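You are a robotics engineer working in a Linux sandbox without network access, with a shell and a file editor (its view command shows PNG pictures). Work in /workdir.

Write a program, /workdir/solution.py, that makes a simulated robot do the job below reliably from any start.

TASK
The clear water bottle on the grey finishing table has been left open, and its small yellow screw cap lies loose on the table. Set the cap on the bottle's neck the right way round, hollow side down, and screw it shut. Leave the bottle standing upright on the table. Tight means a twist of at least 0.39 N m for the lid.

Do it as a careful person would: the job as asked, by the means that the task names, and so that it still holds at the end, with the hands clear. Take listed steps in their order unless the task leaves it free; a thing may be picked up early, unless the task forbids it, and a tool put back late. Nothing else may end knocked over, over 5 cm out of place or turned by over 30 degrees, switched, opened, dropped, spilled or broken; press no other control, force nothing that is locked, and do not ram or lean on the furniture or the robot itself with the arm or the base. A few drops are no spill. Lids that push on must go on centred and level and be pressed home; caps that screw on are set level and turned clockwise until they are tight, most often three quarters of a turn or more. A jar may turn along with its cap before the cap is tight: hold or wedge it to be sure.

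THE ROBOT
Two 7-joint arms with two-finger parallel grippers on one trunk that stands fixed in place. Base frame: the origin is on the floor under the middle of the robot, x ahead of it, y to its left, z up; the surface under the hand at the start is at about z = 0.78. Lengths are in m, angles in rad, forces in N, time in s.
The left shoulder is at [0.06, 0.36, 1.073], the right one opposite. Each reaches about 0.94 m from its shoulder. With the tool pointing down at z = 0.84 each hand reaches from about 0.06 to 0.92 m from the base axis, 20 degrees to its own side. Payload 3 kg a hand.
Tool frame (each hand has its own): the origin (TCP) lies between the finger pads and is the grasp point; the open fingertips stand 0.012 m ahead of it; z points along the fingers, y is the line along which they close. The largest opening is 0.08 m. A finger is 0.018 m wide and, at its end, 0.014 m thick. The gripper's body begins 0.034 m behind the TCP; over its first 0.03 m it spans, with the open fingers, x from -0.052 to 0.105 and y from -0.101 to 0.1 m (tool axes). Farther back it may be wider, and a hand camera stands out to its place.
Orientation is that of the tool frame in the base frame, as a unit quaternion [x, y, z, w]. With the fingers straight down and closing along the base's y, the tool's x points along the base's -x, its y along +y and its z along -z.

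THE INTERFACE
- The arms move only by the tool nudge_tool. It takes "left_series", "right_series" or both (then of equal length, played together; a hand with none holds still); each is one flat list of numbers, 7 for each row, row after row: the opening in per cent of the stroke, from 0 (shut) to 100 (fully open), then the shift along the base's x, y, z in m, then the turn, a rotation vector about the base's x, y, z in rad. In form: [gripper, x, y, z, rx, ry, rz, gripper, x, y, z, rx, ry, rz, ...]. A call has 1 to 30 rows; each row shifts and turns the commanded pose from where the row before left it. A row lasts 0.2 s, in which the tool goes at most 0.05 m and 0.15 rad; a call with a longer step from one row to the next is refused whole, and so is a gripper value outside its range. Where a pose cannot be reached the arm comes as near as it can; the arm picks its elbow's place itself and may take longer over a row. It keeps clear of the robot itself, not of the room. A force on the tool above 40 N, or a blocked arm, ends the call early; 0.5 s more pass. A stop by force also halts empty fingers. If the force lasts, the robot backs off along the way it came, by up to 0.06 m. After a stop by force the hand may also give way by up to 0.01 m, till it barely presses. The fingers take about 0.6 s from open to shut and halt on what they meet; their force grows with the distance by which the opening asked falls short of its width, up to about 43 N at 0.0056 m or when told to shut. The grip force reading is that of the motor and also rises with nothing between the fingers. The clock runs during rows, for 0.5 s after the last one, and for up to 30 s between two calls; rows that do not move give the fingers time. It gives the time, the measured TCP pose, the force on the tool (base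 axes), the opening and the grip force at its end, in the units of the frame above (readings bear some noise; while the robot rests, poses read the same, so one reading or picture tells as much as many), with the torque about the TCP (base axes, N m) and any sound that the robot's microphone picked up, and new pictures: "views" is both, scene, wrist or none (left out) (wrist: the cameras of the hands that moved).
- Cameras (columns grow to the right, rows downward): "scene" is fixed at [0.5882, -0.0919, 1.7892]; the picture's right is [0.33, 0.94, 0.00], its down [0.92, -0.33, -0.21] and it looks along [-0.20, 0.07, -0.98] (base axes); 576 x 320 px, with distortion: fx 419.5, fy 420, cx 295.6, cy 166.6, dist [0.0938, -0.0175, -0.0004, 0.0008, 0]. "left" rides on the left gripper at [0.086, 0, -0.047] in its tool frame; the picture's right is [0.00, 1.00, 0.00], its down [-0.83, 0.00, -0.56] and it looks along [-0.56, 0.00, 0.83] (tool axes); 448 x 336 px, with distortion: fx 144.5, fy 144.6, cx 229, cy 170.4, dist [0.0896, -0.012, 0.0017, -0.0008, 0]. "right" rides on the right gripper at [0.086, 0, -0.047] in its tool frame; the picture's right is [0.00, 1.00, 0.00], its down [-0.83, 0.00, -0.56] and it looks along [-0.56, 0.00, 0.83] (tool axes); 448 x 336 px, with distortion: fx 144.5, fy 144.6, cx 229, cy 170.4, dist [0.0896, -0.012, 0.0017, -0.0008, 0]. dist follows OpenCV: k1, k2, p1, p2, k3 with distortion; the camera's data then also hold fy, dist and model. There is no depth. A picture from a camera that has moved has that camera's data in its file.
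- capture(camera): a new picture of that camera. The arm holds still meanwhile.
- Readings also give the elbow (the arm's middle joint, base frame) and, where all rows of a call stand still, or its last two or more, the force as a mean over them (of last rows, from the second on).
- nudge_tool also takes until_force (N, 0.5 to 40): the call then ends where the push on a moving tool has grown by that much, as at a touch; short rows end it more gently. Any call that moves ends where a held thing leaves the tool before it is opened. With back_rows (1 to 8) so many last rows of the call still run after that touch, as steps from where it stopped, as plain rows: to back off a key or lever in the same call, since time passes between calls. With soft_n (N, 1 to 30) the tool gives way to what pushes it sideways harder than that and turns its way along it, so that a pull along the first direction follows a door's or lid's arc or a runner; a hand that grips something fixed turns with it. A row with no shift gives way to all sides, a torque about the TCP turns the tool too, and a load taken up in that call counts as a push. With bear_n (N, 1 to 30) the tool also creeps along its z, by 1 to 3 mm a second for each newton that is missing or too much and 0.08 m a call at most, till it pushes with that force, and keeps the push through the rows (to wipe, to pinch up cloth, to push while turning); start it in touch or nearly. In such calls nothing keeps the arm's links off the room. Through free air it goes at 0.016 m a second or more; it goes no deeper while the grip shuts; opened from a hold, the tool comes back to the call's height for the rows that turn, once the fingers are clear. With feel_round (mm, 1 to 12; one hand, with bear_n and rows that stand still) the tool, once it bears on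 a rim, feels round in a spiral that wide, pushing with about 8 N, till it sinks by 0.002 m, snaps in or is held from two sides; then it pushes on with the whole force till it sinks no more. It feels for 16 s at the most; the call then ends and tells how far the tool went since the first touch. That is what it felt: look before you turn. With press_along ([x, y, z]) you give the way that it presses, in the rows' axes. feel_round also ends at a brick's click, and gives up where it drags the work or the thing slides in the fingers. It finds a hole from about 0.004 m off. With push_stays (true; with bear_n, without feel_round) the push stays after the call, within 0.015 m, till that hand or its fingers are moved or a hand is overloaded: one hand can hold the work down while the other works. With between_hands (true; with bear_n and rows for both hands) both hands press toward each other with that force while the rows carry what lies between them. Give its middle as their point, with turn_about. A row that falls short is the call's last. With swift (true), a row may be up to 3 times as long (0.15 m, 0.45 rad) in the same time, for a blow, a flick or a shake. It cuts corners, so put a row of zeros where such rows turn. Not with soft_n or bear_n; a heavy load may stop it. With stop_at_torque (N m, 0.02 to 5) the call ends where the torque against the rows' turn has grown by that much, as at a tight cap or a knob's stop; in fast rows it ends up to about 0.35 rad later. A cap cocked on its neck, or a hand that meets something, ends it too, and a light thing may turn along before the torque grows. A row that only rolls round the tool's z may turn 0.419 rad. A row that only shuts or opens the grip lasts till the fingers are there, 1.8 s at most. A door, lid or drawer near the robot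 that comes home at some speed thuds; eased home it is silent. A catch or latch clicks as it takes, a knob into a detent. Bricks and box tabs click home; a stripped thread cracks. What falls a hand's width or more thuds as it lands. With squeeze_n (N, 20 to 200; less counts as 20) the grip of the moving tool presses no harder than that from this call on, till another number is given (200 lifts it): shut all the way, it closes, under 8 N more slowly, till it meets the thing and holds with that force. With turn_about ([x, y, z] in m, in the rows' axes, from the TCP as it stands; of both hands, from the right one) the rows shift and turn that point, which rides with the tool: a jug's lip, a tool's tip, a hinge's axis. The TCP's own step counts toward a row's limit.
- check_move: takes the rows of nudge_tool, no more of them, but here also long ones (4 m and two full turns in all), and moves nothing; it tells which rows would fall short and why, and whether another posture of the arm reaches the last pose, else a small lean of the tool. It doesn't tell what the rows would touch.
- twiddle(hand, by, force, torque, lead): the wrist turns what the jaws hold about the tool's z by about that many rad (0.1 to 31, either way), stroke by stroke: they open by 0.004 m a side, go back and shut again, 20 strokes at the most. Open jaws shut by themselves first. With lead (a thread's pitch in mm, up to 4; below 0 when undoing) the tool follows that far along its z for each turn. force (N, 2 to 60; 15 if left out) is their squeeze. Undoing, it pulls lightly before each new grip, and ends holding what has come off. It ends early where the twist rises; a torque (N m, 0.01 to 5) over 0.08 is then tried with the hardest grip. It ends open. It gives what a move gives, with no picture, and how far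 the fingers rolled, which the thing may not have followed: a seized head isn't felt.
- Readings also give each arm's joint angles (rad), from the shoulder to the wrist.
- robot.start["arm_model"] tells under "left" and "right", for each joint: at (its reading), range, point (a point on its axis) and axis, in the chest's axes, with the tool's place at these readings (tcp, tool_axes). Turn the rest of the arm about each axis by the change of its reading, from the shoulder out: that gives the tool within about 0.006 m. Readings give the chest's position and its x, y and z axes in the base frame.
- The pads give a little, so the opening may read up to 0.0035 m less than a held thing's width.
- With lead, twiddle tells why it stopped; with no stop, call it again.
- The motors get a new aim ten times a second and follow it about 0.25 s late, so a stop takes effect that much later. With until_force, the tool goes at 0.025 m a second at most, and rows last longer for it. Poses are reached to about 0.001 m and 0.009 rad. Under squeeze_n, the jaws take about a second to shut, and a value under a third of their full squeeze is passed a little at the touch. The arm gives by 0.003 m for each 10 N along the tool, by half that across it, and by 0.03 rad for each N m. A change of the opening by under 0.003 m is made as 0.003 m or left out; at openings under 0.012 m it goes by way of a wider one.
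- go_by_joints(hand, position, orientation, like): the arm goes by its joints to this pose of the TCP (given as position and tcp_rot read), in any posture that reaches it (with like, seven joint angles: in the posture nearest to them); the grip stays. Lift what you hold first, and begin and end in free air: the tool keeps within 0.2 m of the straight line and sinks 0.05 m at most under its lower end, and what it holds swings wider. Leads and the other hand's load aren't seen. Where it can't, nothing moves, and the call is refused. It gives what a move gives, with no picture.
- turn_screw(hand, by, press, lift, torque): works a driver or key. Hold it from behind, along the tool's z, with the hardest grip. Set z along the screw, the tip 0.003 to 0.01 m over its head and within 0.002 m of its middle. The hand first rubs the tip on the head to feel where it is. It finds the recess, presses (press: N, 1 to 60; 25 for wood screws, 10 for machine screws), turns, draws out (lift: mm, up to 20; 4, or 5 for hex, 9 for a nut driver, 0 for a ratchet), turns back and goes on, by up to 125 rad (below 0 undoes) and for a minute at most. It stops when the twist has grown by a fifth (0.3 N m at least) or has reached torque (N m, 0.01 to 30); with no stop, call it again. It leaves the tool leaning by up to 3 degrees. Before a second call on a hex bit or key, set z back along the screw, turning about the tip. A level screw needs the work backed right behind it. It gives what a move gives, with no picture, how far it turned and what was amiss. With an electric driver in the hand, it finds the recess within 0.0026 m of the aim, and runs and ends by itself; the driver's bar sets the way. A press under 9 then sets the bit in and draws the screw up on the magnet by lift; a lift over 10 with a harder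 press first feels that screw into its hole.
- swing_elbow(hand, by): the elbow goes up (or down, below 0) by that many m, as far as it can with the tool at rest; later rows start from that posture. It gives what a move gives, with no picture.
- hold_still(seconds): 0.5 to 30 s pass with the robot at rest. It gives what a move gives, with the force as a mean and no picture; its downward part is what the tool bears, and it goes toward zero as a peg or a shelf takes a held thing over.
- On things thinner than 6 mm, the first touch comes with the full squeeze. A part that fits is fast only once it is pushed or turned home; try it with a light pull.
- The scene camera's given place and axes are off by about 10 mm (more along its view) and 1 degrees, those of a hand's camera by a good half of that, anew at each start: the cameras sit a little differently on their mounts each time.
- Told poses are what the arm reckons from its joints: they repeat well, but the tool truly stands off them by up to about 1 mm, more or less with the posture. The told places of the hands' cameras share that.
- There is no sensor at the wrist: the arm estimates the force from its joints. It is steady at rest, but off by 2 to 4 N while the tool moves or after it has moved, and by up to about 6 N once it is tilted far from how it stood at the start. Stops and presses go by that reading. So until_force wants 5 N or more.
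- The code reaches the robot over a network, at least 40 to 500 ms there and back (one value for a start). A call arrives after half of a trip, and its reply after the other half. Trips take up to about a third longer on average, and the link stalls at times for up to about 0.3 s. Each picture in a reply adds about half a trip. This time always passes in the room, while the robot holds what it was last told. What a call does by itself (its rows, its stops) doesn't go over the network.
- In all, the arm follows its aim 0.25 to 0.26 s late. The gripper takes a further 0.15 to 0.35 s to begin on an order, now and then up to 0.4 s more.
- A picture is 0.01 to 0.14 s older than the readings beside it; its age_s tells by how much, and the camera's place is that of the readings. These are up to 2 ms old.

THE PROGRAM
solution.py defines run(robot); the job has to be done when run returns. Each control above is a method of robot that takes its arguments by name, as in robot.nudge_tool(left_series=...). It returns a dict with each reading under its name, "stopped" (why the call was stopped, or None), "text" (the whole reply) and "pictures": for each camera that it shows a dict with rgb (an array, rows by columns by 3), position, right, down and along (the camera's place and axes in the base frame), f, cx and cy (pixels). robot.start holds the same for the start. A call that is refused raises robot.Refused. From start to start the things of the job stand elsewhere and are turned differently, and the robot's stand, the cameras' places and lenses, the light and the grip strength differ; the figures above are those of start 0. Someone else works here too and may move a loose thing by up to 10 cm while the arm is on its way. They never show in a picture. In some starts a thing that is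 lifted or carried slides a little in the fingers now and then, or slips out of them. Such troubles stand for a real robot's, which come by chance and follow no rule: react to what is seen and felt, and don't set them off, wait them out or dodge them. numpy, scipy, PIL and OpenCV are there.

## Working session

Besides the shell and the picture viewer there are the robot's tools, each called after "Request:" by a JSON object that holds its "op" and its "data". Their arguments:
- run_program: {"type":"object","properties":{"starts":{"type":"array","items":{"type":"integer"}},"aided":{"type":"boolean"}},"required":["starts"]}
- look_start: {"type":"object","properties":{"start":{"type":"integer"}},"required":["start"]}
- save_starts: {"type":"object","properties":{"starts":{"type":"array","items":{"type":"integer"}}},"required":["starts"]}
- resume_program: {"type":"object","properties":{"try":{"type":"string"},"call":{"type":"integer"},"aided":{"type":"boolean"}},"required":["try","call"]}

Start 0 reads:
time: 0.0
left_position: [0.573, 0.1431, 1.2369]
left_tcp_rot: [0.0, 1.0, 0.0, 0.0]
left_force: [0.0, 0.0, 0.0]
left_wrist_torque: [0.0, 0.0, 0.0]
left_width: 0.08
left_grasp_force: 0.0
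left_joint angles: [0.311, -0.009, 0.089, 1.653, 0.0, 1.497, 0.398]
left_elbow: [0.1341, 0.3291, 1.3899]
right_position: [0.4611, -0.2736, 1.1732]
right_tcp_rot: [0.002, 1.0, 0.0, -0.002]
right_force: [0.0, 0.0, 0.0]
right_wrist_torque: [0.0, 0.0, 0.0]
right_width: 0.08
right_grasp_force: 0.2
right_joint angles: [0.099, -0.471, 0.093, 2.281, 0.044, 1.333, 0.175]
right_elbow: [-0.0111, -0.3589, 1.392]
chest position: [0.0001, 0.0001, 1.073]
chest axes: [[1.0, -0.0005, 0.0], [0.0005, 1.0, 0.0], [0.0, 0.0, 1.0]]
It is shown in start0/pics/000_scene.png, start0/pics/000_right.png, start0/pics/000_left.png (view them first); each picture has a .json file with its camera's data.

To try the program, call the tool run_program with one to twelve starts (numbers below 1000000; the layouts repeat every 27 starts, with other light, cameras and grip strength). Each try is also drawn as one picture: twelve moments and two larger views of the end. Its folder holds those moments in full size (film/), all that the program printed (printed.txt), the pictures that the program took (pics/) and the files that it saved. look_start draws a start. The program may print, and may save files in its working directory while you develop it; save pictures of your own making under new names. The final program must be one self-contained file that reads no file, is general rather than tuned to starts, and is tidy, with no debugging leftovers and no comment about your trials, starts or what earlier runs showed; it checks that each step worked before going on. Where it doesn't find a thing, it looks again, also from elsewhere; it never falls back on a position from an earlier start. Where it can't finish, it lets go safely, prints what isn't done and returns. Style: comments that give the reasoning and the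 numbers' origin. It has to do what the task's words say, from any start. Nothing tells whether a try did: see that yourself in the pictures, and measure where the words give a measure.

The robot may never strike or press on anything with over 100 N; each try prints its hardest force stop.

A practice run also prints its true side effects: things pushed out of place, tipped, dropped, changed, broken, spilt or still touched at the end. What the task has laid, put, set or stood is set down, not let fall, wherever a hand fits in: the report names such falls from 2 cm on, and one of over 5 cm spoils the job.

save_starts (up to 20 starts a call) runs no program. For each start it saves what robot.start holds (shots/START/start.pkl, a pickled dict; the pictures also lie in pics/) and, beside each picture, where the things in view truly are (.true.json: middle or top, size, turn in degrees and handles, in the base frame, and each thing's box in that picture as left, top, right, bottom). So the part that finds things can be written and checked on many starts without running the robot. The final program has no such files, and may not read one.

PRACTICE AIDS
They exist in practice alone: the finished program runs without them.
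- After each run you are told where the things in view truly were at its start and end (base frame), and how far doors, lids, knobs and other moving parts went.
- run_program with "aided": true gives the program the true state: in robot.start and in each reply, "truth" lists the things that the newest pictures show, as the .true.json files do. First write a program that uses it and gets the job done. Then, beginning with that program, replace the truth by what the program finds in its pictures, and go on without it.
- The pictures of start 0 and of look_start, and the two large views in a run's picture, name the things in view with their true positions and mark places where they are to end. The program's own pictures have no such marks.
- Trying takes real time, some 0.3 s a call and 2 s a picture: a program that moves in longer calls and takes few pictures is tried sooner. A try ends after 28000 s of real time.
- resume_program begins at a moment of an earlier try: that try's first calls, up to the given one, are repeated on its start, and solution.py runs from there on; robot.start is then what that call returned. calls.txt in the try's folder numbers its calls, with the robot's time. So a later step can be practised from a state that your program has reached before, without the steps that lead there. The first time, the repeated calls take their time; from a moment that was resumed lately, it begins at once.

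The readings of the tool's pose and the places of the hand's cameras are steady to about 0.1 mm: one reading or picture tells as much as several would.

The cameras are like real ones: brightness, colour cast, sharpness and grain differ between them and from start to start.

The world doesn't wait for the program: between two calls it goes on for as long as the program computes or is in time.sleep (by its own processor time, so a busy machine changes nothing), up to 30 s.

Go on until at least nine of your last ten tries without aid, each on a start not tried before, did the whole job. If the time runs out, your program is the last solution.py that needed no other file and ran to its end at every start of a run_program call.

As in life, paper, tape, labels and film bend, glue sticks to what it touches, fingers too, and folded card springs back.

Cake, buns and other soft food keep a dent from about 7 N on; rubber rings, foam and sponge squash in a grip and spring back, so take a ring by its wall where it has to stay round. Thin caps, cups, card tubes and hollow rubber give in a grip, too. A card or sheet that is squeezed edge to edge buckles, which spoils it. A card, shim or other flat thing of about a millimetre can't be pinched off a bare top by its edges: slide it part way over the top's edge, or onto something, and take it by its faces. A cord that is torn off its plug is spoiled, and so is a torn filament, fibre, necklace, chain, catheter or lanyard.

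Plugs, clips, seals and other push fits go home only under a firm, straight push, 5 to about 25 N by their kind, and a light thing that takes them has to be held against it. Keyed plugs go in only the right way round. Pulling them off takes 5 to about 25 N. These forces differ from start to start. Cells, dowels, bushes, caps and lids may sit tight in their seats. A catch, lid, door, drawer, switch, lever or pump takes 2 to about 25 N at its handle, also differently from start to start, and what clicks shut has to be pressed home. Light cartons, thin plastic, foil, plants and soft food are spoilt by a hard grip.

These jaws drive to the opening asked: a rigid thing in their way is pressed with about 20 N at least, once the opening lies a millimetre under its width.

```bash
cd /workdir; ls -laR . | head -50; cat start0/pics/*.json; nproc; python3 -c "import cv2, scipy, numpy; print(cv2.__version__, scipy.__version__, numpy.__version__)"
```

```text
.:
total 16
drwxr-xr-x  4 agent agent 4096 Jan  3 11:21 .
drwxr-xr-x 22 root  root  4096 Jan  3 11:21 ..
drwxr-xr-x  2 agent agent 4096 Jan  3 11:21 pics
drwxr-xr-x  3 agent agent 4096 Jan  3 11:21 start0

./pics:
total 8
drwxr-xr-x 2 agent agent 4096 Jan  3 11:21 .
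drwxr-xr-x 4 agent agent 4096 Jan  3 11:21 ..

./start0:
total 12
drwxr-xr-x 3 agent agent 4096 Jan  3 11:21 .
drwxr-xr-x 4 agent agent 4096 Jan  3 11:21 ..
drwxr-xr-x 2 agent agent 4096 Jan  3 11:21 pics

./start0/pics:
total 720
drwxr-xr-x 2 agent agent   4096 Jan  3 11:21 .
drwxr-xr-x 3 agent agent   4096 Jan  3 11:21 ..
-rw-r--r-- 1 agent agent    272 Jan  1  1970 000_left.json
-rw-r--r-- 1 agent agent 226041 Jan  1  1970 000_left.png
-rw-r--r-- 1 agent agent    275 Jan  1  1970 000_right.json
-rw-r--r-- 1 agent agent 239371 Jan  1  1970 000_right.png
-rw-r--r-- 1 agent agent    277 Jan  1  1970 000_scene.json
-rw-r--r-- 1 agent agent 245143 Jan  1  1970 000_scene.png
{"position": [0.4873, 0.1435, 1.2831], "right": [0.001, 1.0, -0.0004], "down": [0.8271, -0.0006, 0.562], "along": [0.562, -0.0009, -0.8271], "f": 144.5, "cx": 229.0, "cy": 170.4, "fy": 144.6, "dist": [0.0896, -0.012, 0.0017, -0.0008, 0], "model": "radial", "age_s": 0.038}{"position": [0.3757, -0.274, 1.2212], "right": [0.0032, 1.0, -0.0004], "down": [0.8289, -0.0025, 0.5594], "along": [0.5594, -0.0021, -0.8289], "f": 144.5, "cx": 229.0, "cy": 170.4, "fy": 144.6, "dist": [0.0896, -0.012, 0.0017, -0.0008, 0], "model": "radial", "age_s": 0.035}{"position": [0.5882, -0.0919, 1.7892], "right": [0.3332, 0.9429, 0.0], "down": [0.9211, -0.3254, -0.2139], "along": [-0.2017, 0.0713, -0.9769], "f": 419.5, "cx": 295.6, "cy": 166.6, "fy": 420.0, "dist": [0.0938, -0.0175, -0.0004, 0.0008, 0], "model": "radial", "age_s": 0.043}2
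4.12.0 1.16.1 2.3.5
```

View /workdir/start0/pics/000_scene.png

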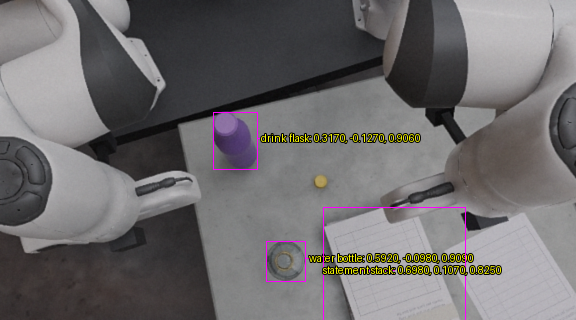

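View /workdir/start0/pics/000_right.png

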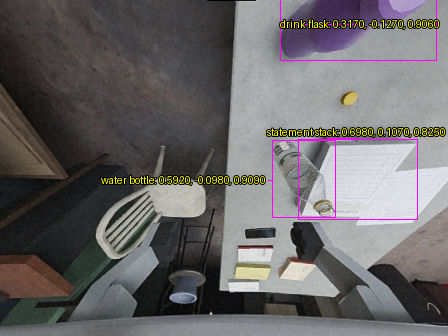

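View /workdir/start0/pics/000_left.png

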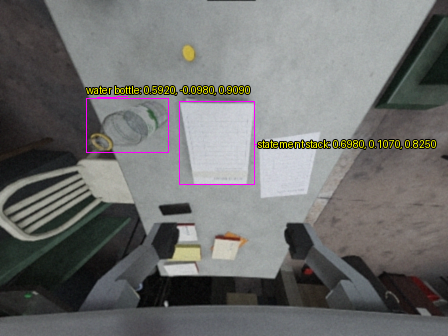

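Request:
{"op": "save_starts", "data": {"starts": [0,1,2,3,4,5,6,7,8,9,10,11,12,13,14,15,16,17,18,19]}}

```text
shots/0: start.pkl, pics/000_scene.true.json, pics/000_right.true.json, pics/000_left.true.json
shots/1: start.pkl, pics/000_scene.true.json, pics/000_right.true.json, pics/000_left.true.json
shots/2: start.pkl, pics/000_scene.true.json, pics/000_right.true.json, pics/000_left.true.json
shots/3: start.pkl, pics/000_scene.true.json, pics/000_right.true.json, pics/000_left.true.json
shots/4: start.pkl, pics/000_scene.true.json, pics/000_right.true.json, pics/000_left.true.json
shots/5: start.pkl, pics/000_scene.true.json, pics/000_right.true.json, pics/000_left.true.json
shots/6: start.pkl, pics/000_scene.true.json, pics/000_right.true.json, pics/000_left.true.json
shots/7: start.pkl, pics/000_scene.true.json, pics/000_right.true.json, pics/000_left.true.json
shots/8: start.pkl, pics/000_scene.true.json, pics/000_right.true.json, pics/000_left.true.json
shots/9: start.pkl, pics/000_scene.true.json, pics/000_right.true.json, pics/000_left.true.json
shots/10: start.pkl, pics/000_scene.true.json, pics/000_right.true.json, pics/000_left.true.json
shots/11: start.pkl, pics/000_scene.true.json, pics/000_right.true.json, pics/000_left.true.json
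shots/12: start.pkl, pics/000_scene.true.json, pics/000_right.true.json, pics/000_left.true.json
shots/13: start.pkl, pics/000_scene.true.json, pics/000_right.true.json, pics/000_left.true.json
shots/14: start.pkl, pics/000_scene.true.json, pics/000_right.true.json, pics/000_left.true.json
shots/15: start.pkl, pics/000_scene.true.json, pics/000_right.true.json, pics/000_left.true.json
shots/16: start.pkl, pics/000_scene.true.json, pics/000_right.true.json, pics/000_left.true.json
shots/17: start.pkl, pics/000_scene.true.json, pics/000_right.true.json, pics/000_left.true.json
shots/18: start.pkl, pics/000_scene.true.json, pics/000_right.true.json, pics/000_left.true.json
shots/19: start.pkl, pics/000_scene.true.json, pics/000_right.true.json, pics/000_left.true.json
```

Request:
{"op": "save_starts", "data": {"starts": [20,21,22,23,24,25,26,27,28,29,30,31,32,33,34,35,36,37,38,39]}}

```text
shots/20: start.pkl, pics/000_scene.true.json, pics/000_right.true.json, pics/000_left.true.json
shots/21: start.pkl, pics/000_scene.true.json, pics/000_right.true.json, pics/000_left.true.json
shots/22: start.pkl, pics/000_scene.true.json, pics/000_right.true.json, pics/000_left.true.json
shots/23: start.pkl, pics/000_scene.true.json, pics/000_right.true.json, pics/000_left.true.json
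shots/24: start.pkl, pics/000_scene.true.json, pics/000_right.true.json, pics/000_left.true.json
shots/25: start.pkl, pics/000_scene.true.json, pics/000_right.true.json, pics/000_left.true.json
shots/26: start.pkl, pics/000_scene.true.json, pics/000_right.true.json, pics/000_left.true.json
shots/27: start.pkl, pics/000_scene.true.json, pics/000_right.true.json, pics/000_left.true.json
shots/28: start.pkl, pics/000_scene.true.json, pics/000_right.true.json, pics/000_left.true.json
shots/29: start.pkl, pics/000_scene.true.json, pics/000_right.true.json, pics/000_left.true.json
shots/30: start.pkl, pics/000_scene.true.json, pics/000_right.true.json, pics/000_left.true.json
shots/31: start.pkl, pics/000_scene.true.json, pics/000_right.true.json, pics/000_left.true.json
shots/32: start.pkl, pics/000_scene.true.json, pics/000_right.true.json, pics/000_left.true.json
shots/33: start.pkl, pics/000_scene.true.json, pics/000_right.true.json, pics/000_left.true.json
shots/34: start.pkl, pics/000_scene.true.json, pics/000_right.true.json, pics/000_left.true.json
shots/35: start.pkl, pics/000_scene.true.json, pics/000_right.true.json, pics/000_left.true.json
shots/36: start.pkl, pics/000_scene.true.json, pics/000_right.true.json, pics/000_left.true.json
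shots/37: start.pkl, pics/000_scene.true.json, pics/000_right.true.json, pics/000_left.true.json
shots/38: start.pkl, pics/000_scene.true.json, pics/000_right.true.json, pics/000_left.true.json
shots/39: start.pkl, pics/000_scene.true.json, pics/000_right.true.json, pics/000_left.true.json
```

```bash
cd /workdir; ls shots/0 shots/0/pics; cat shots/0/pics/*.true.json; python3 -c "
import pickle,pprint
d=pickle.load(open('shots/0/start.pkl','rb'))
for k,v in d.items():
    if k=='pictures':
        for c,p in v.items():
            print(c,{kk:(vv if kk!='rgb' else vv.shape) for kk,vv in p.items()})
    else: print(k,repr(v))
"
```

```text
shots/0:
pics
start.pkl

shots/0/pics:
000_left.json
000_left.png
000_left.true.json
000_right.json
000_right.png
000_right.true.json
000_scene.json
000_scene.png
000_scene.true.json
{"time_s": 0.0, "things": [{"name": "water bottle", "centre": [0.592, -0.098, 0.909], "size": [0.075, 0.075, 0.258], "yaw": 159.0, "tilt": 0, "foot_top_z": [0.78, 1.038], "box": [86, 98, 168, 152]}, {"name": "drink flask", "centre": [0.317, -0.127, 0.906], "size": [0.076, 0.076, 0.252], "yaw": -94.0, "tilt": 0, "foot_top_z": [0.78, 1.032]}, {"name": "statement stack", "centre": [0.698, 0.107, 0.825], "size": [0.21, 0.297, 0.03], "yaw": -90.0, "tilt": 0, "foot_top_z": [0.81, 0.84], "box": [179, 101, 254, 184]}]}{"time_s": 0.0, "things": [{"name": "water bottle", "centre": [0.592, -0.098, 0.909], "size": [0.075, 0.075, 0.258], "yaw": 159.0, "tilt": 0, "foot_top_z": [0.78, 1.038], "box": [272, 140, 335, 217]}, {"name": "drink flask", "centre": [0.317, -0.127, 0.906], "size": [0.076, 0.076, 0.252], "yaw": -94.0, "tilt": 0, "foot_top_z": [0.78, 1.032], "box": [280, -9, 436, 60]}, {"name": "statement stack", "centre": [0.698, 0.107, 0.825], "size": [0.21, 0.297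, 0.03], "yaw": -90.0, "tilt": 0, "foot_top_z": [0.81, 0.84], "box": [298, 139, 417, 219]}]}{"time_s": 0.0, "things": [{"name": "water bottle", "centre": [0.592, -0.098, 0.909], "size": [0.075, 0.075, 0.258], "yaw": 159.0, "tilt": 0, "foot_top_z": [0.78, 1.038], "box": [266, 241, 305, 281]}, {"name": "drink flask", "centre": [0.317, -0.127, 0.906], "size": [0.076, 0.076, 0.252], "yaw": -94.0, "tilt": 0, "foot_top_z": [0.78, 1.032], "box": [213, 112, 257, 169]}, {"name": "statement stack", "centre": [0.698, 0.107, 0.825], "size": [0.21, 0.297, 0.03], "yaw": -90.0, "tilt": 0, "foot_top_z": [0.81, 0.84], "box": [323, 207, 465, 336]}]}stopped None
text 'time: 0.0\nleft_position: [0.573, 0.1431, 1.2369]\nleft_tcp_rot: [0.0, 1.0, 0.0, 0.0]\nleft_force: [0.0, 0.0, 0.0]\nleft_wrist_torque: [0.0, 0.0, 0.0]\nleft_width: 0.08\nleft_grasp_force: 0.0\nleft_joint angles: [0.311, -0.009, 0.089, 1.653, 0.0, 1.497, 0.398]\nleft_elbow: [0.1341, 0.3291, 1.3899]\nright_position: [0.4611, -0.2736, 1.1732]\nright_tcp_rot: [0.002, 1.0, 0.0, -0.002]\nright_force: [0.0, 0.0, 0.0]\nright_wrist_torque: [0.0, 0.0, 0.0]\nright_width: 0.08\nright_grasp_force: 0.2\nright_joint angles: [0.099, -0.471, 0.093, 2.281, 0.044, 1.333, 0.175]\nright_elbow: [-0.0111, -0.3589, 1.392]\nchest position: [0.0001, 0.0001, 1.073]\nchest axes: [[1.0, -0.0005, 0.0], [0.0005, 1.0, 0.0], [0.0, 0.0, 1.0]]'
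time 0.0
left_position [0.573, 0.1431, 1.2369]
left_tcp_rot [0.0, 1.0, 0.0, 0.0]
left_force [0.0, 0.0, 0.0]
left_wrist_torque [0.0, 0.0, 0.0]
left_width 0.08
left_grasp_force 0.0
left_joint angles [0.311, -0.009, 0.089, 1.653, 0.0, 1.497, 0.398]
left_elbow [0.1341, 0.3291, 1.3899]
right_position [0.4611, -0.2736, 1.1732]
right_tcp_rot [0.002, 1.0, 0.0, -0.002]
right_force [0.0, 0.0, 0.0]
right_wrist_torque [0.0, 0.0, 0.0]
right_width 0.08
right_grasp_force 0.2
right_joint angles [0.099, -0.471, 0.093, 2.281, 0.044, 1.333, 0.175]
right_elbow [-0.0111, -0.3589, 1.392]
chest position [0.0001, 0.0001, 1.073]
chest axes [[1.0, -0.0005, 0.0], [0.0005, 1.0, 0.0], [0.0, 0.0, 1.0]]
scene {'position': array([ 0.5882, -0.0919,  1.7892]), 'right': array([0.3332, 0.9429, 0.    ]), 'down': array([ 0.9211, -0.3254, -0.2139]), 'along': array([-0.2017,  0.0713, -0.9769]), 'f': 419.5, 'cx': 295.6, 'cy': 166.6, 'fy': 420.0, 'dist': array([ 0.0938, -0.0175, -0.0004,  0.0008,  0.    ]), 'model': 'radial', 'age_s': 0.043, 'rgb': (320, 576, 3)}
right {'position': array([ 0.3757, -0.274 ,  1.2212]), 'right': array([ 3.2e-03,  1.0e+00, -4.0e-04]), 'down': array([ 0.8289, -0.0025,  0.5594]), 'along': array([ 0.5594, -0.0021, -0.8289]), 'f': 144.5, 'cx': 229.0, 'cy': 170.4, 'fy': 144.6, 'dist': array([ 0.0896, -0.012 ,  0.0017, -0.0008,  0.    ]), 'model': 'radial', 'age_s': 0.035, 'rgb': (336, 448, 3)}
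left {'position': array([0.4873, 0.1435, 1.2831]), 'right': array([ 1.e-03,  1.e+00, -4.e-04]), 'down': array([ 8.271e-01, -6.000e-04,  5.620e-01]), 'along': array([ 0.562 , -0.0009, -0.8271]), 'f': 144.5, 'cx': 229.0, 'cy': 170.4, 'fy': 144.6, 'dist': array([ 0.0896, -0.012 ,  0.0017, -0.0008,  0.    ]), 'model': 'radial', 'age_s': 0.038, 'rgb': (336, 448, 3)}
arm_model {'left': {'at': [0.31067, -0.00855, 0.08831, 1.65213, 0.00052, 1.49819, 0.39863], 'range': [[-2.86234, 2.86234], [-1.72788, 1.72788], [-2.86234, 2.86234], [0.10472, 3.03687], [-2.86234, 2.86234], [-0.57596, 3.12414], [-3.64774, 2.07694]], 'point': [[0.06, 0.36, 0.0], [0.06, 0.36, 0.0], [0.0574, 0.3608, 0.316], [0.1334, 0.3288, 0.3167], [0.4918, 0.1776, 0.371], [0.4918, 0.1776, 0.371], [0.5729, 0.1435, 0.264]], 'axis': [[0.0, 0.0, -1.0], [0.3057, 0.9521, 0.0], [0.0082, -0.0026, -1.0], [0.3885, 0.9214, 0.0008], [-0.919, 0.3874, 0.0728], [0.3885, 0.9215, 0.0003], [0.0001, -0.0004, 1.0]], 'slides': [False, False, False, False, False, False, False], 'tcp': [0.5729, 0.1435, 0.164], 'tool_axes': [[-1.0, 0.0003, 0.0001], [0.0003, 1.0, 0.0004], [-0.0001, 0.0004, -1.0]]}, 'right': {'at': [0.09966, -0.47159, 0.09303, 2.28132, 0.04451, 1.33361, 0.17418], 'range': [[-2.86234, 2.86234], [-1.72788, 1.72788], [-2.86234, 2.86234], [0.10472, 3.03687], [-2.86234, 2.86234], [-0.57596, 3.12414], [-3.64774, 2.07694]], 'point': [[0.06, -0.36, 0.0], [0.06, -0.36, 0.0], [-0.0829, -0.3743, 0.2815], [-0.0108, -0.3594, 0.3188], [0.3753, -0.2886, 0.3075], [0.3753, -0.2886, 0.3075], [0.4617, -0.2735, 0.2002]], 'axis': [[0.0, 0.0, 1.0], [-0.0995, 0.995, 0.0], [-0.4521, -0.0452, 0.8908], [-0.1813, 0.9825, -0.0422], [0.9569, 0.1664, -0.2381], [-0.1711, 0.9853, 0.001], [-0.0032, 0.0004, -1.0]], 'slides': [False, False, False, False, False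, False, False], 'tcp': [0.4614, -0.2735, 0.1002], 'tool_axes': [[-1.0, 0.0023, 0.0032], [0.0023, 1.0, 0.0004], [-0.0032, 0.0004, -1.0]]}}
```

```bash
cd /workdir; cat > mont.py <<'EOF'
import sys, cv2, numpy as np, pickle, json
def mont(ims, cols):
    h=max(i.shape[0] for i in ims); w=max(i.shape[1] for i in ims)
    rows=(len(ims)+cols-1)//cols
    M=np.zeros((rows*h,cols*w,3),np.uint8)
    for k,i in enumerate(ims):
        M[k//cols*h:k//cols*h+i.shape[0],k%cols*w:k%cols*w+i.shape[1]]=i
    return M
if __name__=='__main__':
    cam=sys.argv[1]; a,b=int(sys.argv[2]),int(sys.argv[3])
    ims=[]
    for s in range(a,b):
        d=pickle.load(open(f'shots/{s}/start.pkl','rb'))
        im=d[cam]['rgb'] if cam in d else d['pictures'][cam]['rgb']
        im=cv2.cvtColor(im,cv2.COLOR_RGB2BGR).copy()
        cv2.putText(im,str(s),(5,20),0,0.7,(0,255,0),2)
        ims.append(im)
    cv2.imwrite('/tmp/m.png',mont(ims,3))
EOF
python3 mont.py scene 0 12; cp /tmp/m.png /tmp/m0.png; python3 mont.py scene 12 27; cp /tmp/m.png /tmp/m1.png
python3 -c "
import pickle,json
for s in range(40):
    d=pickle.load(open(f'shots/{s}/start.pkl','rb'))
    T={}
    for c in ['scene','left','right']:
        for t in json.load(open(f'shots/{s}/pics/000_{c}.true.json'))['things']: T[t['name']]=t
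    print(s,d['left_position'],d['right_position'],d['pictures']['scene']['position'])
    for n,t in T.items(): print('     ',n,t['centre'],t['size'],t['yaw'],t['tilt'],t['foot_top_z'])
" | head -150
```

```text
0 [0.573, 0.1431, 1.2369] [0.4611, -0.2736, 1.1732] [ 0.5882 -0.0919  1.7892]
      water bottle [0.592, -0.098, 0.909] [0.075, 0.075, 0.258] 159.0 0 [0.78, 1.038]
      drink flask [0.317, -0.127, 0.906] [0.076, 0.076, 0.252] -94.0 0 [0.78, 1.032]
      statement stack [0.698, 0.107, 0.825] [0.21, 0.297, 0.03] -90.0 0 [0.81, 0.84]
1 [0.6212, 0.2571, 1.1869] [0.6065, -0.2636, 1.2083] [ 0.6469 -0.1147  1.7976]
      water bottle [0.683, -0.132, 0.909] [0.075, 0.075, 0.258] 131.0 0 [0.78, 1.038]
      drink flask [0.605, -0.058, 0.906] [0.076, 0.076, 0.252] -133.0 0 [0.78, 1.032]
      lid [0.735, 0.153, 0.786] [0.032, 0.032, 0.013] -133.0 0 [0.78, 0.793]
2 [0.6281, 0.2442, 1.1921] [0.5461, -0.2636, 1.1965] [-0.0667 -0.0123  1.5178]
      water bottle [0.706, -0.144, 0.909] [0.075, 0.075, 0.258] -81.0 0 [0.78, 1.038]
      drink flask [0.559, 0.011, 0.906] [0.076, 0.076, 0.252] -179.0 0 [0.78, 1.032]
3 [0.5573, 0.1823, 1.2756] [0.6049, -0.2612, 1.2084] [ 0.7202 -0.0967  1.8045]
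      water bottle [0.674, -0.098, 0.909] [0.075, 0.075, 0.258] 31.0 0 [0.78, 1.038]
      drink flask [0.553, 0.122, 0.906] [0.076, 0.076, 0.252] -132.0 0 [0.78, 1.032]
4 [0.6067, 0.2986, 1.2528] [0.6367, -0.2275, 1.2618] [0.6767 0.0373 2.1912]
      water bottle [0.741, 0.046, 0.909] [0.075, 0.075, 0.258] -168.0 0 [0.78, 1.038]
      drink flask [0.503, -0.071, 0.906] [0.076, 0.076, 0.252] -87.0 0 [0.78, 1.032]
      statement stack [0.687, 0.262, 0.825] [0.21, 0.297, 0.03] -83.0 0 [0.81, 0.84]
5 [0.4518, 0.2603, 1.1872] [0.6612, -0.181, 1.1819] [ 0.6297 -0.0137  1.8088]
      water bottle [0.573, 0.003, 0.909] [0.075, 0.075, 0.258] 98.0 0 [0.78, 1.038]
      drink flask [0.422, -0.055, 0.906] [0.076, 0.076, 0.252] -96.0 0 [0.78, 1.032]
      lid [0.466, 0.112, 0.786] [0.032, 0.032, 0.013] -96.0 0 [0.78, 0.793]
6 [0.474, 0.3192, 1.1843] [0.6461, -0.1528, 1.2249] [0.8149 0.0281 1.8604]
      water bottle [0.864, 0.055, 0.909] [0.075, 0.075, 0.258] 18.0 0 [0.78, 1.038]
      drink flask [0.542, 0.326, 0.906] [0.076, 0.076, 0.252] -139.0 0 [0.78, 1.032]
7 [0.5593, 0.0323, 1.2659] [0.4214, -0.404, 1.2627] [ 0.631  -0.34    1.8384]
      water bottle [0.633, -0.305, 0.909] [0.075, 0.075, 0.258] 91.0 0 [0.78, 1.038]
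      drink flask [0.683, 0.042, 0.906] [0.076, 0.076, 0.252] 177.0 0 [0.78, 1.032]
8 [0.53, 0.2072, 1.2104] [0.5463, -0.2088, 1.1989] [ 0.2904 -0.6499  1.3674]
      water bottle [0.582, 0.002, 0.909] [0.075, 0.075, 0.258] -25.0 0 [0.78, 1.038]
      drink flask [0.668, 0.146, 0.906] [0.076, 0.076, 0.252] -173.0 0 [0.78, 1.032]
9 [0.6393, 0.2121, 1.1696] [0.4531, -0.2612, 1.2044] [ 0.6812 -0.2067  1.8185]
      water bottle [0.707, -0.202, 0.909] [0.075, 0.075, 0.258] 118.0 0 [0.78, 1.038]
      drink flask [0.688, 0.044, 0.906] [0.076, 0.076, 0.252] -176.0 0 [0.78, 1.032]
10 [0.6471, 0.1721, 1.1889] [0.5157, -0.1956, 1.2167] [-0.0644 -0.0036  1.5215]
      water bottle [0.673, -0.13, 0.909] [0.075, 0.075, 0.258] -120.0 0 [0.78, 1.038]
      drink flask [0.597, 0.095, 0.906] [0.076, 0.076, 0.252] -140.0 0 [0.78, 1.032]
      lid [0.79, 0.129, 0.786] [0.032, 0.032, 0.013] -140.0 0 [0.78, 0.793]
11 [0.5241, 0.1768, 1.2697] [0.5575, -0.3487, 1.2227] [0.0635 0.5798 1.2205]
      water bottle [0.839, -0.155, 0.909] [0.075, 0.075, 0.258] 2.0 0 [0.78, 1.038]
      drink flask [0.468, -0.202, 0.906] [0.076, 0.076, 0.252] -94.0 0 [0.78, 1.032]
12 [0.5924, 0.2974, 1.2707] [0.6351, -0.2153, 1.2432] [ 0.9009 -0.0771  1.806 ]
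      water bottle [0.855, -0.043, 0.909] [0.075, 0.075, 0.258] 91.0 0 [0.78, 1.038]
      drink flask [0.639, 0.233, 0.906] [0.076, 0.076, 0.252] -141.0 0 [0.78, 1.032]
13 [0.4647, 0.5222, 1.2375] [0.4832, 0.0446, 1.2768] [0.7359 0.211  1.8251]
      water bottle [0.69, 0.187, 0.909] [0.075, 0.075, 0.258] 79.0 0 [0.78, 1.038]
      drink flask [0.475, 0.456, 0.906] [0.076, 0.076, 0.252] -134.0 0 [0.78, 1.032]
14 [0.4936, 0.224, 1.2739] [0.5312, -0.282, 1.1814] [ 0.8048 -0.1312  1.8023]
      water bottle [0.761, -0.095, 0.909] [0.075, 0.075, 0.258] 145.0 0 [0.78, 1.038]
      drink flask [0.559, 0.133, 0.906] [0.076, 0.076, 0.252] -129.0 0 [0.78, 1.032]
15 [0.5914, 0.1601, 1.1779] [0.4209, -0.3148, 1.2462] [ 0.8083 -0.1133  2.1742]
      water bottle [0.787, -0.191, 0.909] [0.075, 0.075, 0.258] 16.0 0 [0.78, 1.038]
      statement stack [0.73, 0.016, 0.795] [0.21, 0.297, 0.03] -84.0 0 [0.78, 0.81]
      drink flask [0.614, -0.257, 0.906] [0.076, 0.076, 0.252] -84.0 0 [0.78, 1.032]
16 [0.6071, 0.1285, 1.2162] [0.5591, -0.3051, 1.2659] [ 0.356  -0.7685  1.3621]
      water bottle [0.601, -0.101, 0.909] [0.075, 0.075, 0.258] -31.0 0 [0.78, 1.038]
      drink flask [0.664, 0.127, 0.906] [0.076, 0.076, 0.252] 178.0 0 [0.78, 1.032]
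17 [0.5844, 0.2694, 1.2352] [0.5577, -0.2087, 1.2451] [-0.0715  0.0185  1.5103]
      water bottle [0.819, -0.171, 0.909] [0.075, 0.075, 0.258] -154.0 0 [0.78, 1.038]
      drink flask [0.713, 0.012, 0.906] [0.076, 0.076, 0.252] -129.0 0 [0.78, 1.032]
18 [0.5378, 0.3403, 1.2428] [0.4859, -0.1837, 1.2662] [0.7797 0.0556 1.8016]
      water bottle [0.763, 0.017, 0.909] [0.075, 0.075, 0.258] 179.0 0 [0.78, 1.038]
      drink flask [0.334, -0.054, 0.906] [0.076, 0.076, 0.252] -91.0 0 [0.78, 1.032]
19 [0.5013, 0.1844, 1.2249] [0.6063, -0.3346, 1.1728] [-0.0757 -0.0264  1.5066]
      water bottle [0.605, -0.158, 0.909] [0.075, 0.075, 0.258] -62.0 0 [0.78, 1.038]
      statement stack [0.692, 0.168, 0.825] [0.21, 0.297, 0.03] -88.0 0 [0.81, 0.84]
20 [0.5849, 0.2702, 1.2274] [0.5266, -0.1611, 1.1779] [ 0.4517 -0.0088  1.8357]
      water bottle [0.425, 0.01, 0.909] [0.075, 0.075, 0.258] -14.0 0 [0.78, 1.038]
      drink flask [0.309, -0.064, 0.906] [0.076, 0.076, 0.252] -89.0 0 [0.78, 1.032]
      statement stack [0.675, 0.201, 0.795] [0.21, 0.297, 0.03] -89.0 0 [0.78, 0.81]
21 [0.6377, 0.2642, 1.2286] [0.484, -0.2425, 1.2351] [-0.0753 -0.0155  1.5   ]
      water bottle [0.763, -0.091, 0.909] [0.075, 0.075, 0.258] -25.0 0 [0.78, 1.038]
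      drink flask [0.354, -0.09, 0.906] [0.076, 0.076, 0.252] -93.0 0 [0.78, 1.032]
      statement stack [0.681, 0.153, 0.795] [0.21, 0.297, 0.03] -93.0 0 [0.78, 0.81]
22 [0.5736, 0.1196, 1.2658] [0.4708, -0.2493, 1.2113] [ 0.9528 -0.7369  1.1825]
      water bottle [0.728, -0.167, 0.909] [0.075, 0.075, 0.258] 170.0 0 [0.78, 1.038]
      drink flask [0.637, -0.012, 0.906] [0.076, 0.076, 0.252] -177.0 0 [0.78, 1.032]
23 [0.4652, 0.1376, 1.2599] [0.56, -0.3189, 1.2038] [ 0.7554 -0.0648  1.8068]
      water bottle [0.777, -0.125, 0.909] [0.075, 0.075, 0.258] 163.0 0 [0.78, 1.038]
      drink flask [0.443, -0.205, 0.906] [0.076, 0.076, 0.252] -85.0 0 [0.78, 1.032]
24 [0.5365, 0.1699, 1.1801] [0.4958, -0.2539, 1.1736] [ 0.7707 -0.0828  1.8011]
      water bottle [0.718, -0.093, 0.909] [0.075, 0.075, 0.258] 7.0 0 [0.78, 1.038]
      drink flask [0.658, 0.185, 0.906] [0.076, 0.076, 0.252] -178.0 0 [0.78, 1.032]
25 [0.5551, 0.076, 1.2366] [0.4831, -0.3971, 1.275] [ 0.5373 -0.2393  1.8798]
      water bottle [0.567, -0.288, 0.909] [0.075, 0.075, 0.258] 125.0 0 [0.78, 1.038]
      drink flask [0.62, 0.025, 0.906] [0.076, 0.076, 0.252] -177.0 0 [0.78, 1.032]
26 [0.5184, 0.0942, 1.2312] [0.4635, -0.3147, 1.2195] [-0.0644  0.0164  1.5244]
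      water bottle [0.662, -0.199, 0.909] [0.075, 0.075, 0.258] -37.0 0 [0.78, 1.038]
      drink flask [0.404, -0.098, 0.906] [0.076, 0.076, 0.252] -91.0 0 [0.78, 1.032]
      statement stack [0.671, 0.16, 0.825] [0.21, 0.297, 0.03] -87.0 0 [0.81, 0.84]
27 [0.6568, 0.2369, 1.24] [0.5824, -0.34, 1.235] [ 0.5532 -0.1186  1.8924]
      water bottle [0.592, -0.098, 0.909] [0.075, 0.075, 0.258] 159.0 0 [0.78, 1.038]
      statement stack [0.698, 0.107, 0.825] [0.21, 0.297, 0.03] -90.0 0 [0.81, 0.84]
28 [0.5641, 0.2265, 1.2719] [0.5535, -0.2396, 1.2694] [ 0.6384 -0.0635  2.1682]
      water bottle [0.683, -0.132, 0.909] [0.075, 0.075, 0.258] 131.0 0 [0.78, 1.038]
      drink flask [0.605, -0.058, 0.906] [0.076, 0.076, 0.252] -133.0 0 [0.78, 1.032]
29 [0.5072, 0.2064, 1.2692] [0.5528, -0.2507, 1.2689] [-0.0739 -0.0065  1.5037]
      water bottle [0.706, -0.144, 0.909] [0.075, 0.075, 0.258] -81.0 0 [0.78, 1.038]
      drink flask [0.559, 0.011, 0.906] [0.076, 0.076, 0.252] -179.0 0 [0.78, 1.032]
30 [0.5245, 0.2104, 1.2356] [0.5742, -0.2897, 1.1713] [1.2191 0.3748 1.2564]
      water bottle [0.674, -0.098, 0.909] [0.075, 0.075, 0.258] 31.0 0 [0.78, 1.038]
      drink flask [0.553, 0.122, 0.906] [0.076, 0.076, 0.252] -132.0 0 [0.78, 1.032]
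31 [0.5321, 0.3809, 1.171] [0.4775, -0.0855, 1.2703] [0.6914 0.019  2.1794]
      water bottle [0.741, 0.046, 0.909] [0.075, 0.075, 0.258] -168.0 0 [0.78, 1.038]
      drink flask [0.503, -0.071, 0.906] [0.076, 0.076, 0.252] -87.0 0 [0.78, 1.032]
      statement stack [0.687, 0.262, 0.795] [0.21, 0.297, 0.03] -87.0 0 [0.78, 0.81]
32 [0.445, 0.2784, 1.2475] [0.4723, -0.1102, 1.2695] [ 0.1122 -0.5493  1.207 ]
      water bottle [0.573, 0.003, 0.909] [0.075, 0.075, 0.258] 98.0 0 [0.78, 1.038]
      drink flask [0.422, -0.055, 0.906] [0.076, 0.076, 0.252] -96.0 0 [0.78, 1.032]
33 [0.5, 0.4284, 1.2469] [0.5589, -0.0303, 1.2561] [ 1.2746 -0.2457  1.2465]
      water bottle [0.864, 0.055, 0.909] [0.075, 0.075, 0.258] 18.0 0 [0.78, 1.038]
      drink flask [0.542, 0.326, 0.906] [0.076, 0.076, 0.252] -139.0 0 [0.78, 1.032]
34 [0.5839, 0.0921, 1.1739] [0.5317, -0.3869, 1.1964] [ 0.6554 -0.2244  2.1831]
      water bottle [0.633, -0.305, 0.909] [0.075, 0.075, 0.258] 91.0 0 [0.78, 1.038]
      drink flask [0.683, 0.042, 0.906] [0.076, 0.076, 0.252] 177.0 0 [0.78, 1.032]
35 [0.5909, 0.3528, 1.2672] [0.551, -0.2562, 1.2476] [ 0.2476 -0.5983  1.3823]
      water bottle [0.582, 0.002, 0.909] [0.075, 0.075, 0.258] -25.0 0 [0.78, 1.038]
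      drink flask [0.668, 0.146, 0.906] [0.076, 0.076, 0.252] -173.0 0 [0.78, 1.032]
36 [0.5216, 0.088, 1.2363] [0.4257, -0.314, 1.194] [ 0.7639 -0.1883  1.8362]
      water bottle [0.707, -0.202, 0.909] [0.075, 0.075, 0.258] 118.0 0 [0.78, 1.038]
      drink flask [0.688, 0.044, 0.906] [0.076, 0.076, 0.252] -176.0 0 [0.78, 1.032]
37 [0.5881, 0.2723, 1.2351] [0.4715, -0.2456, 1.1765] [-0.0616  0.0128  1.5312]
      water bottle [0.673, -0.13, 0.909] [0.075, 0.075, 0.258] -120.0 0 [0.78, 1.038]
      drink flask [0.597, 0.095, 0.906] [0.076, 0.076, 0.252] -140.0 0 [0.78, 1.032]
38 [0.5678, 0.2172, 1.1735] [0.5443, -0.3531, 1.2393] [ 0.8573 -0.1377  1.8218]
      water bottle [0.839, -0.155, 0.909] [0.075, 0.075, 0.258] 2.0 0 [0.78, 1.038]
      statement stack [0.692, 0.144, 0.795] [0.21, 0.297, 0.03] -94.0 0 [0.78, 0.81]
      drink flask [0.468, -0.202, 0.906] [0.076, 0.076, 0.252] -94.0 0 [0.78, 1.032]
      lid [0.437, 0.071, 0.786] [0.032, 0.032, 0.013] -94.0 0 [0.78, 0.793]
39 [0.4717, 0.2535, 1.2689] [0.5763, -0.1923, 1.1899] [ 0.8786 -0.0542  1.8073]
      water bottle [0.855, -0.043, 0.909] [0.075, 0.075, 0.258] 91.0 0 [0.78, 1.038]
      drink flask [0.639, 0.233, 0.906] [0.076, 0.076, 0.252] -141.0 0 [0.78, 1.032]
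```

View /tmp/m0.png

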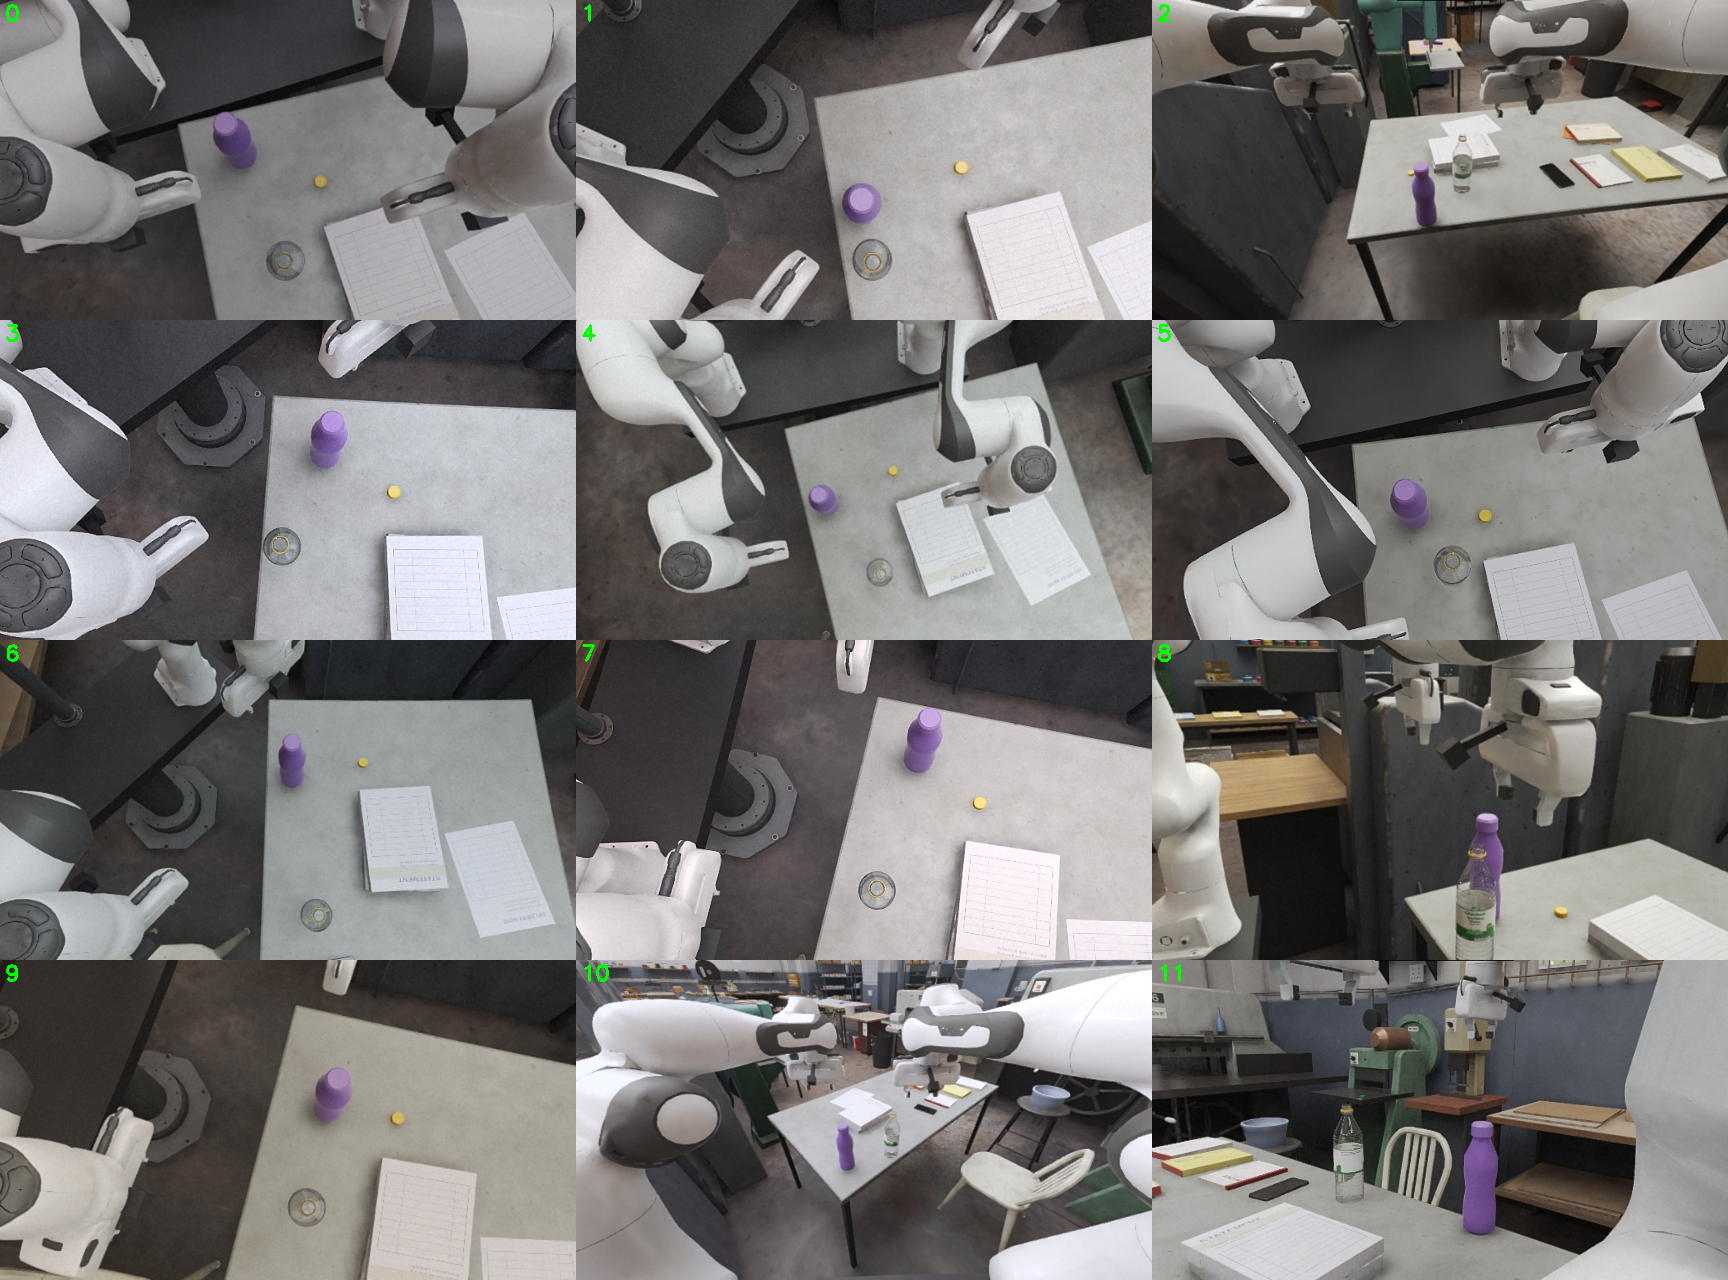

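View /tmp/m1.png

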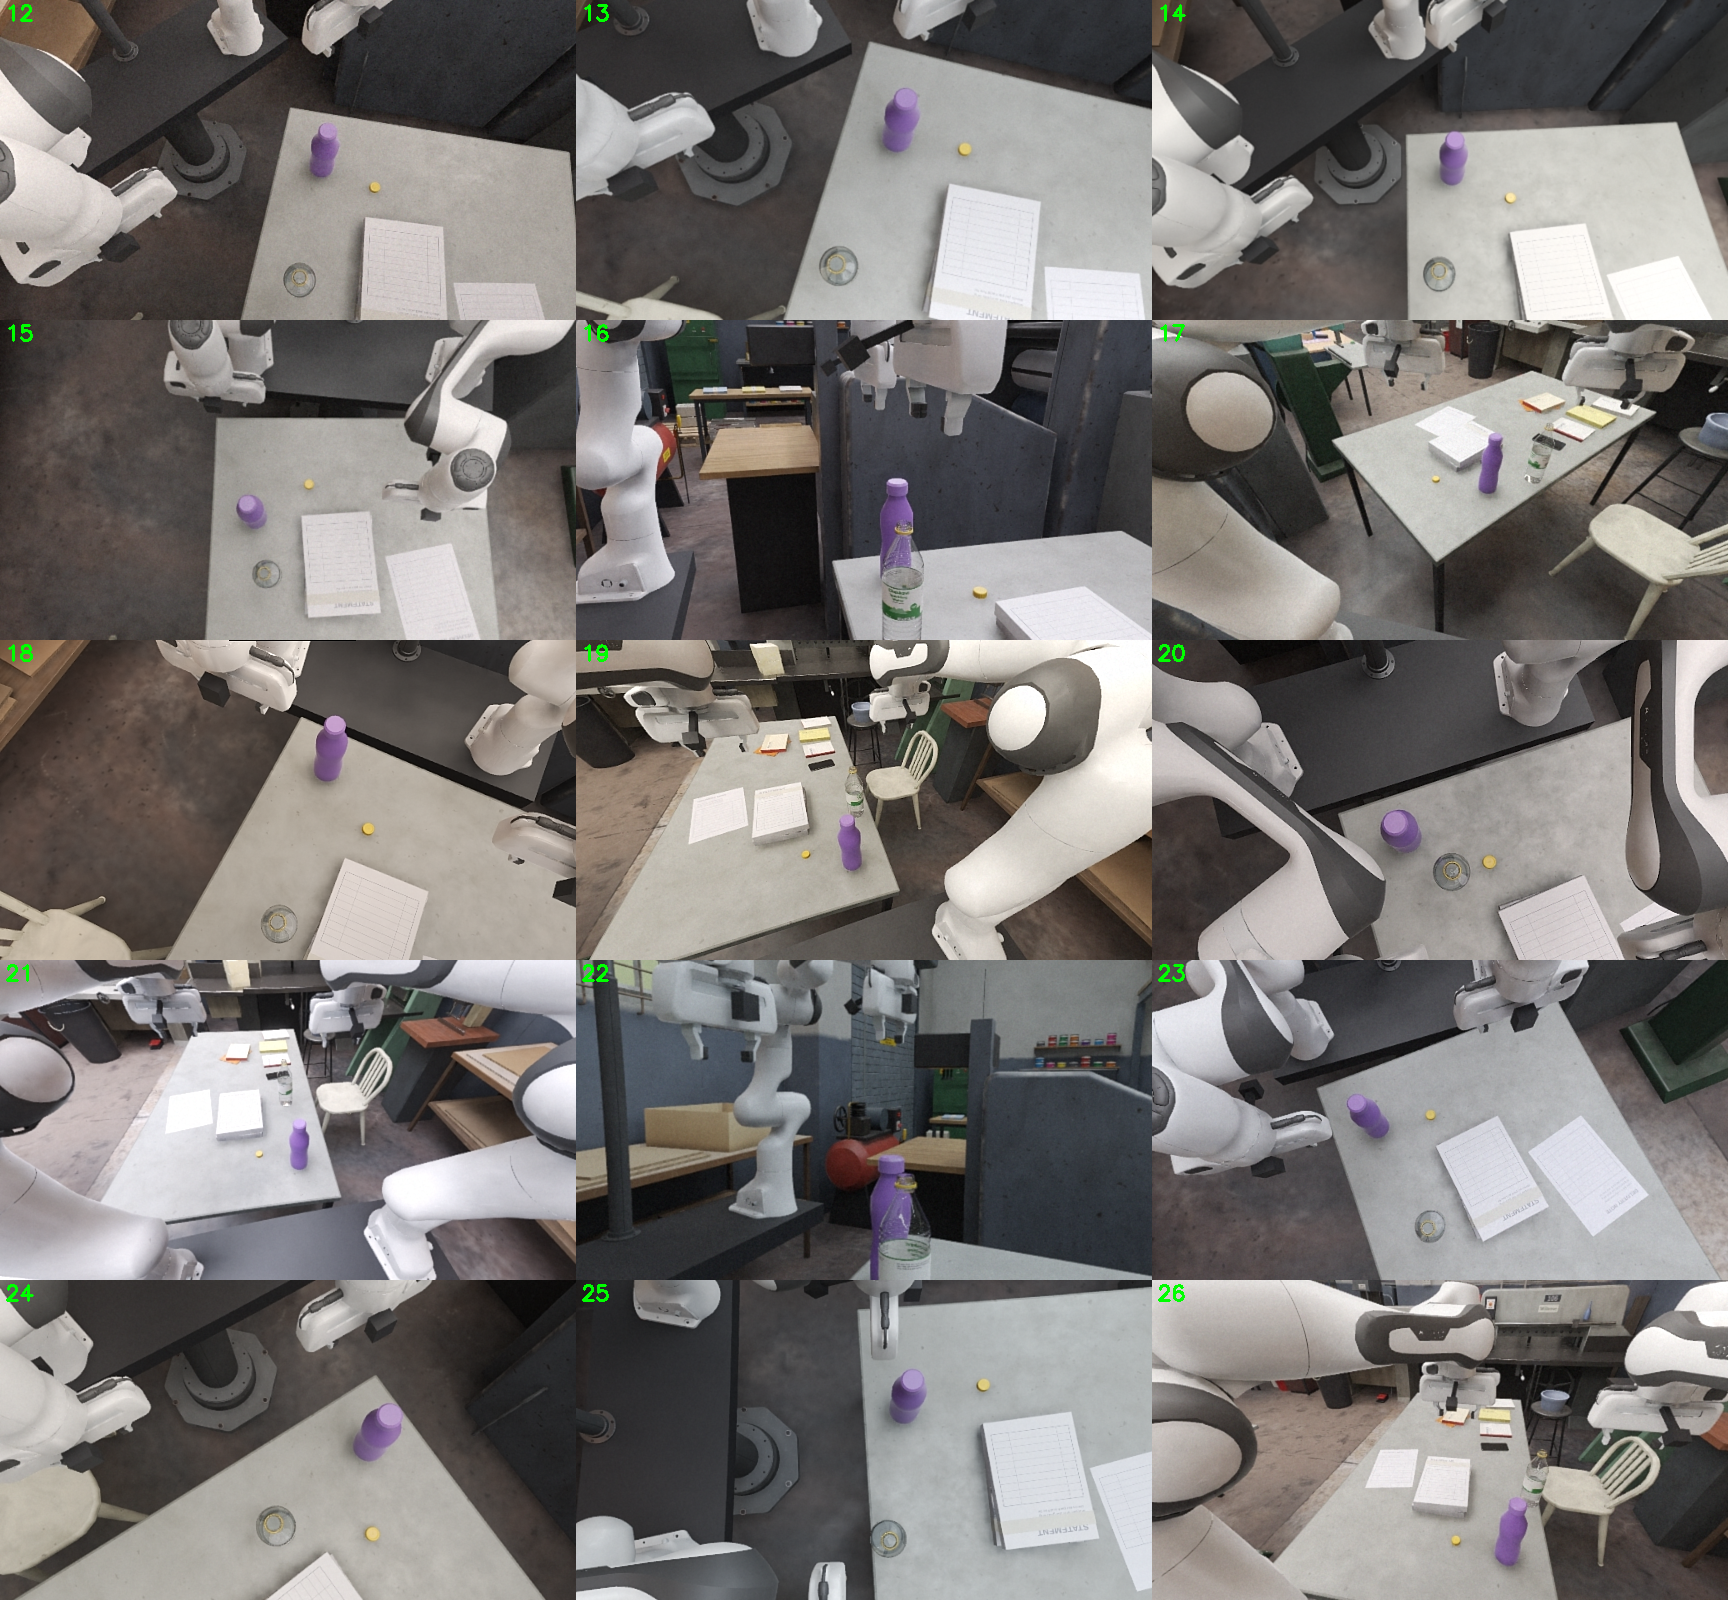

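```bash
cd /workdir; python3 - <<'EOF'
import pickle,cv2,numpy as np
from mont import mont
for part,(a,b) in enumerate([(0,8),(8,18),(18,27)]):
    ims=[]
    for s in range(a,b):
        d=pickle.load(open(f'shots/{s}/start.pkl','rb'))
        for cam in ['left','right']:
            im=cv2.cvtColor(d['pictures'][cam]['rgb'],cv2.COLOR_RGB2BGR).copy()
            cv2.putText(im,f'{s}{cam[0]}',(5,20),0,0.7,(0,255,0),2); ims.append(im)
    cv2.imwrite(f'/tmp/m{part}.png',mont(ims,4))
EOF
```

```text
(no output)
```

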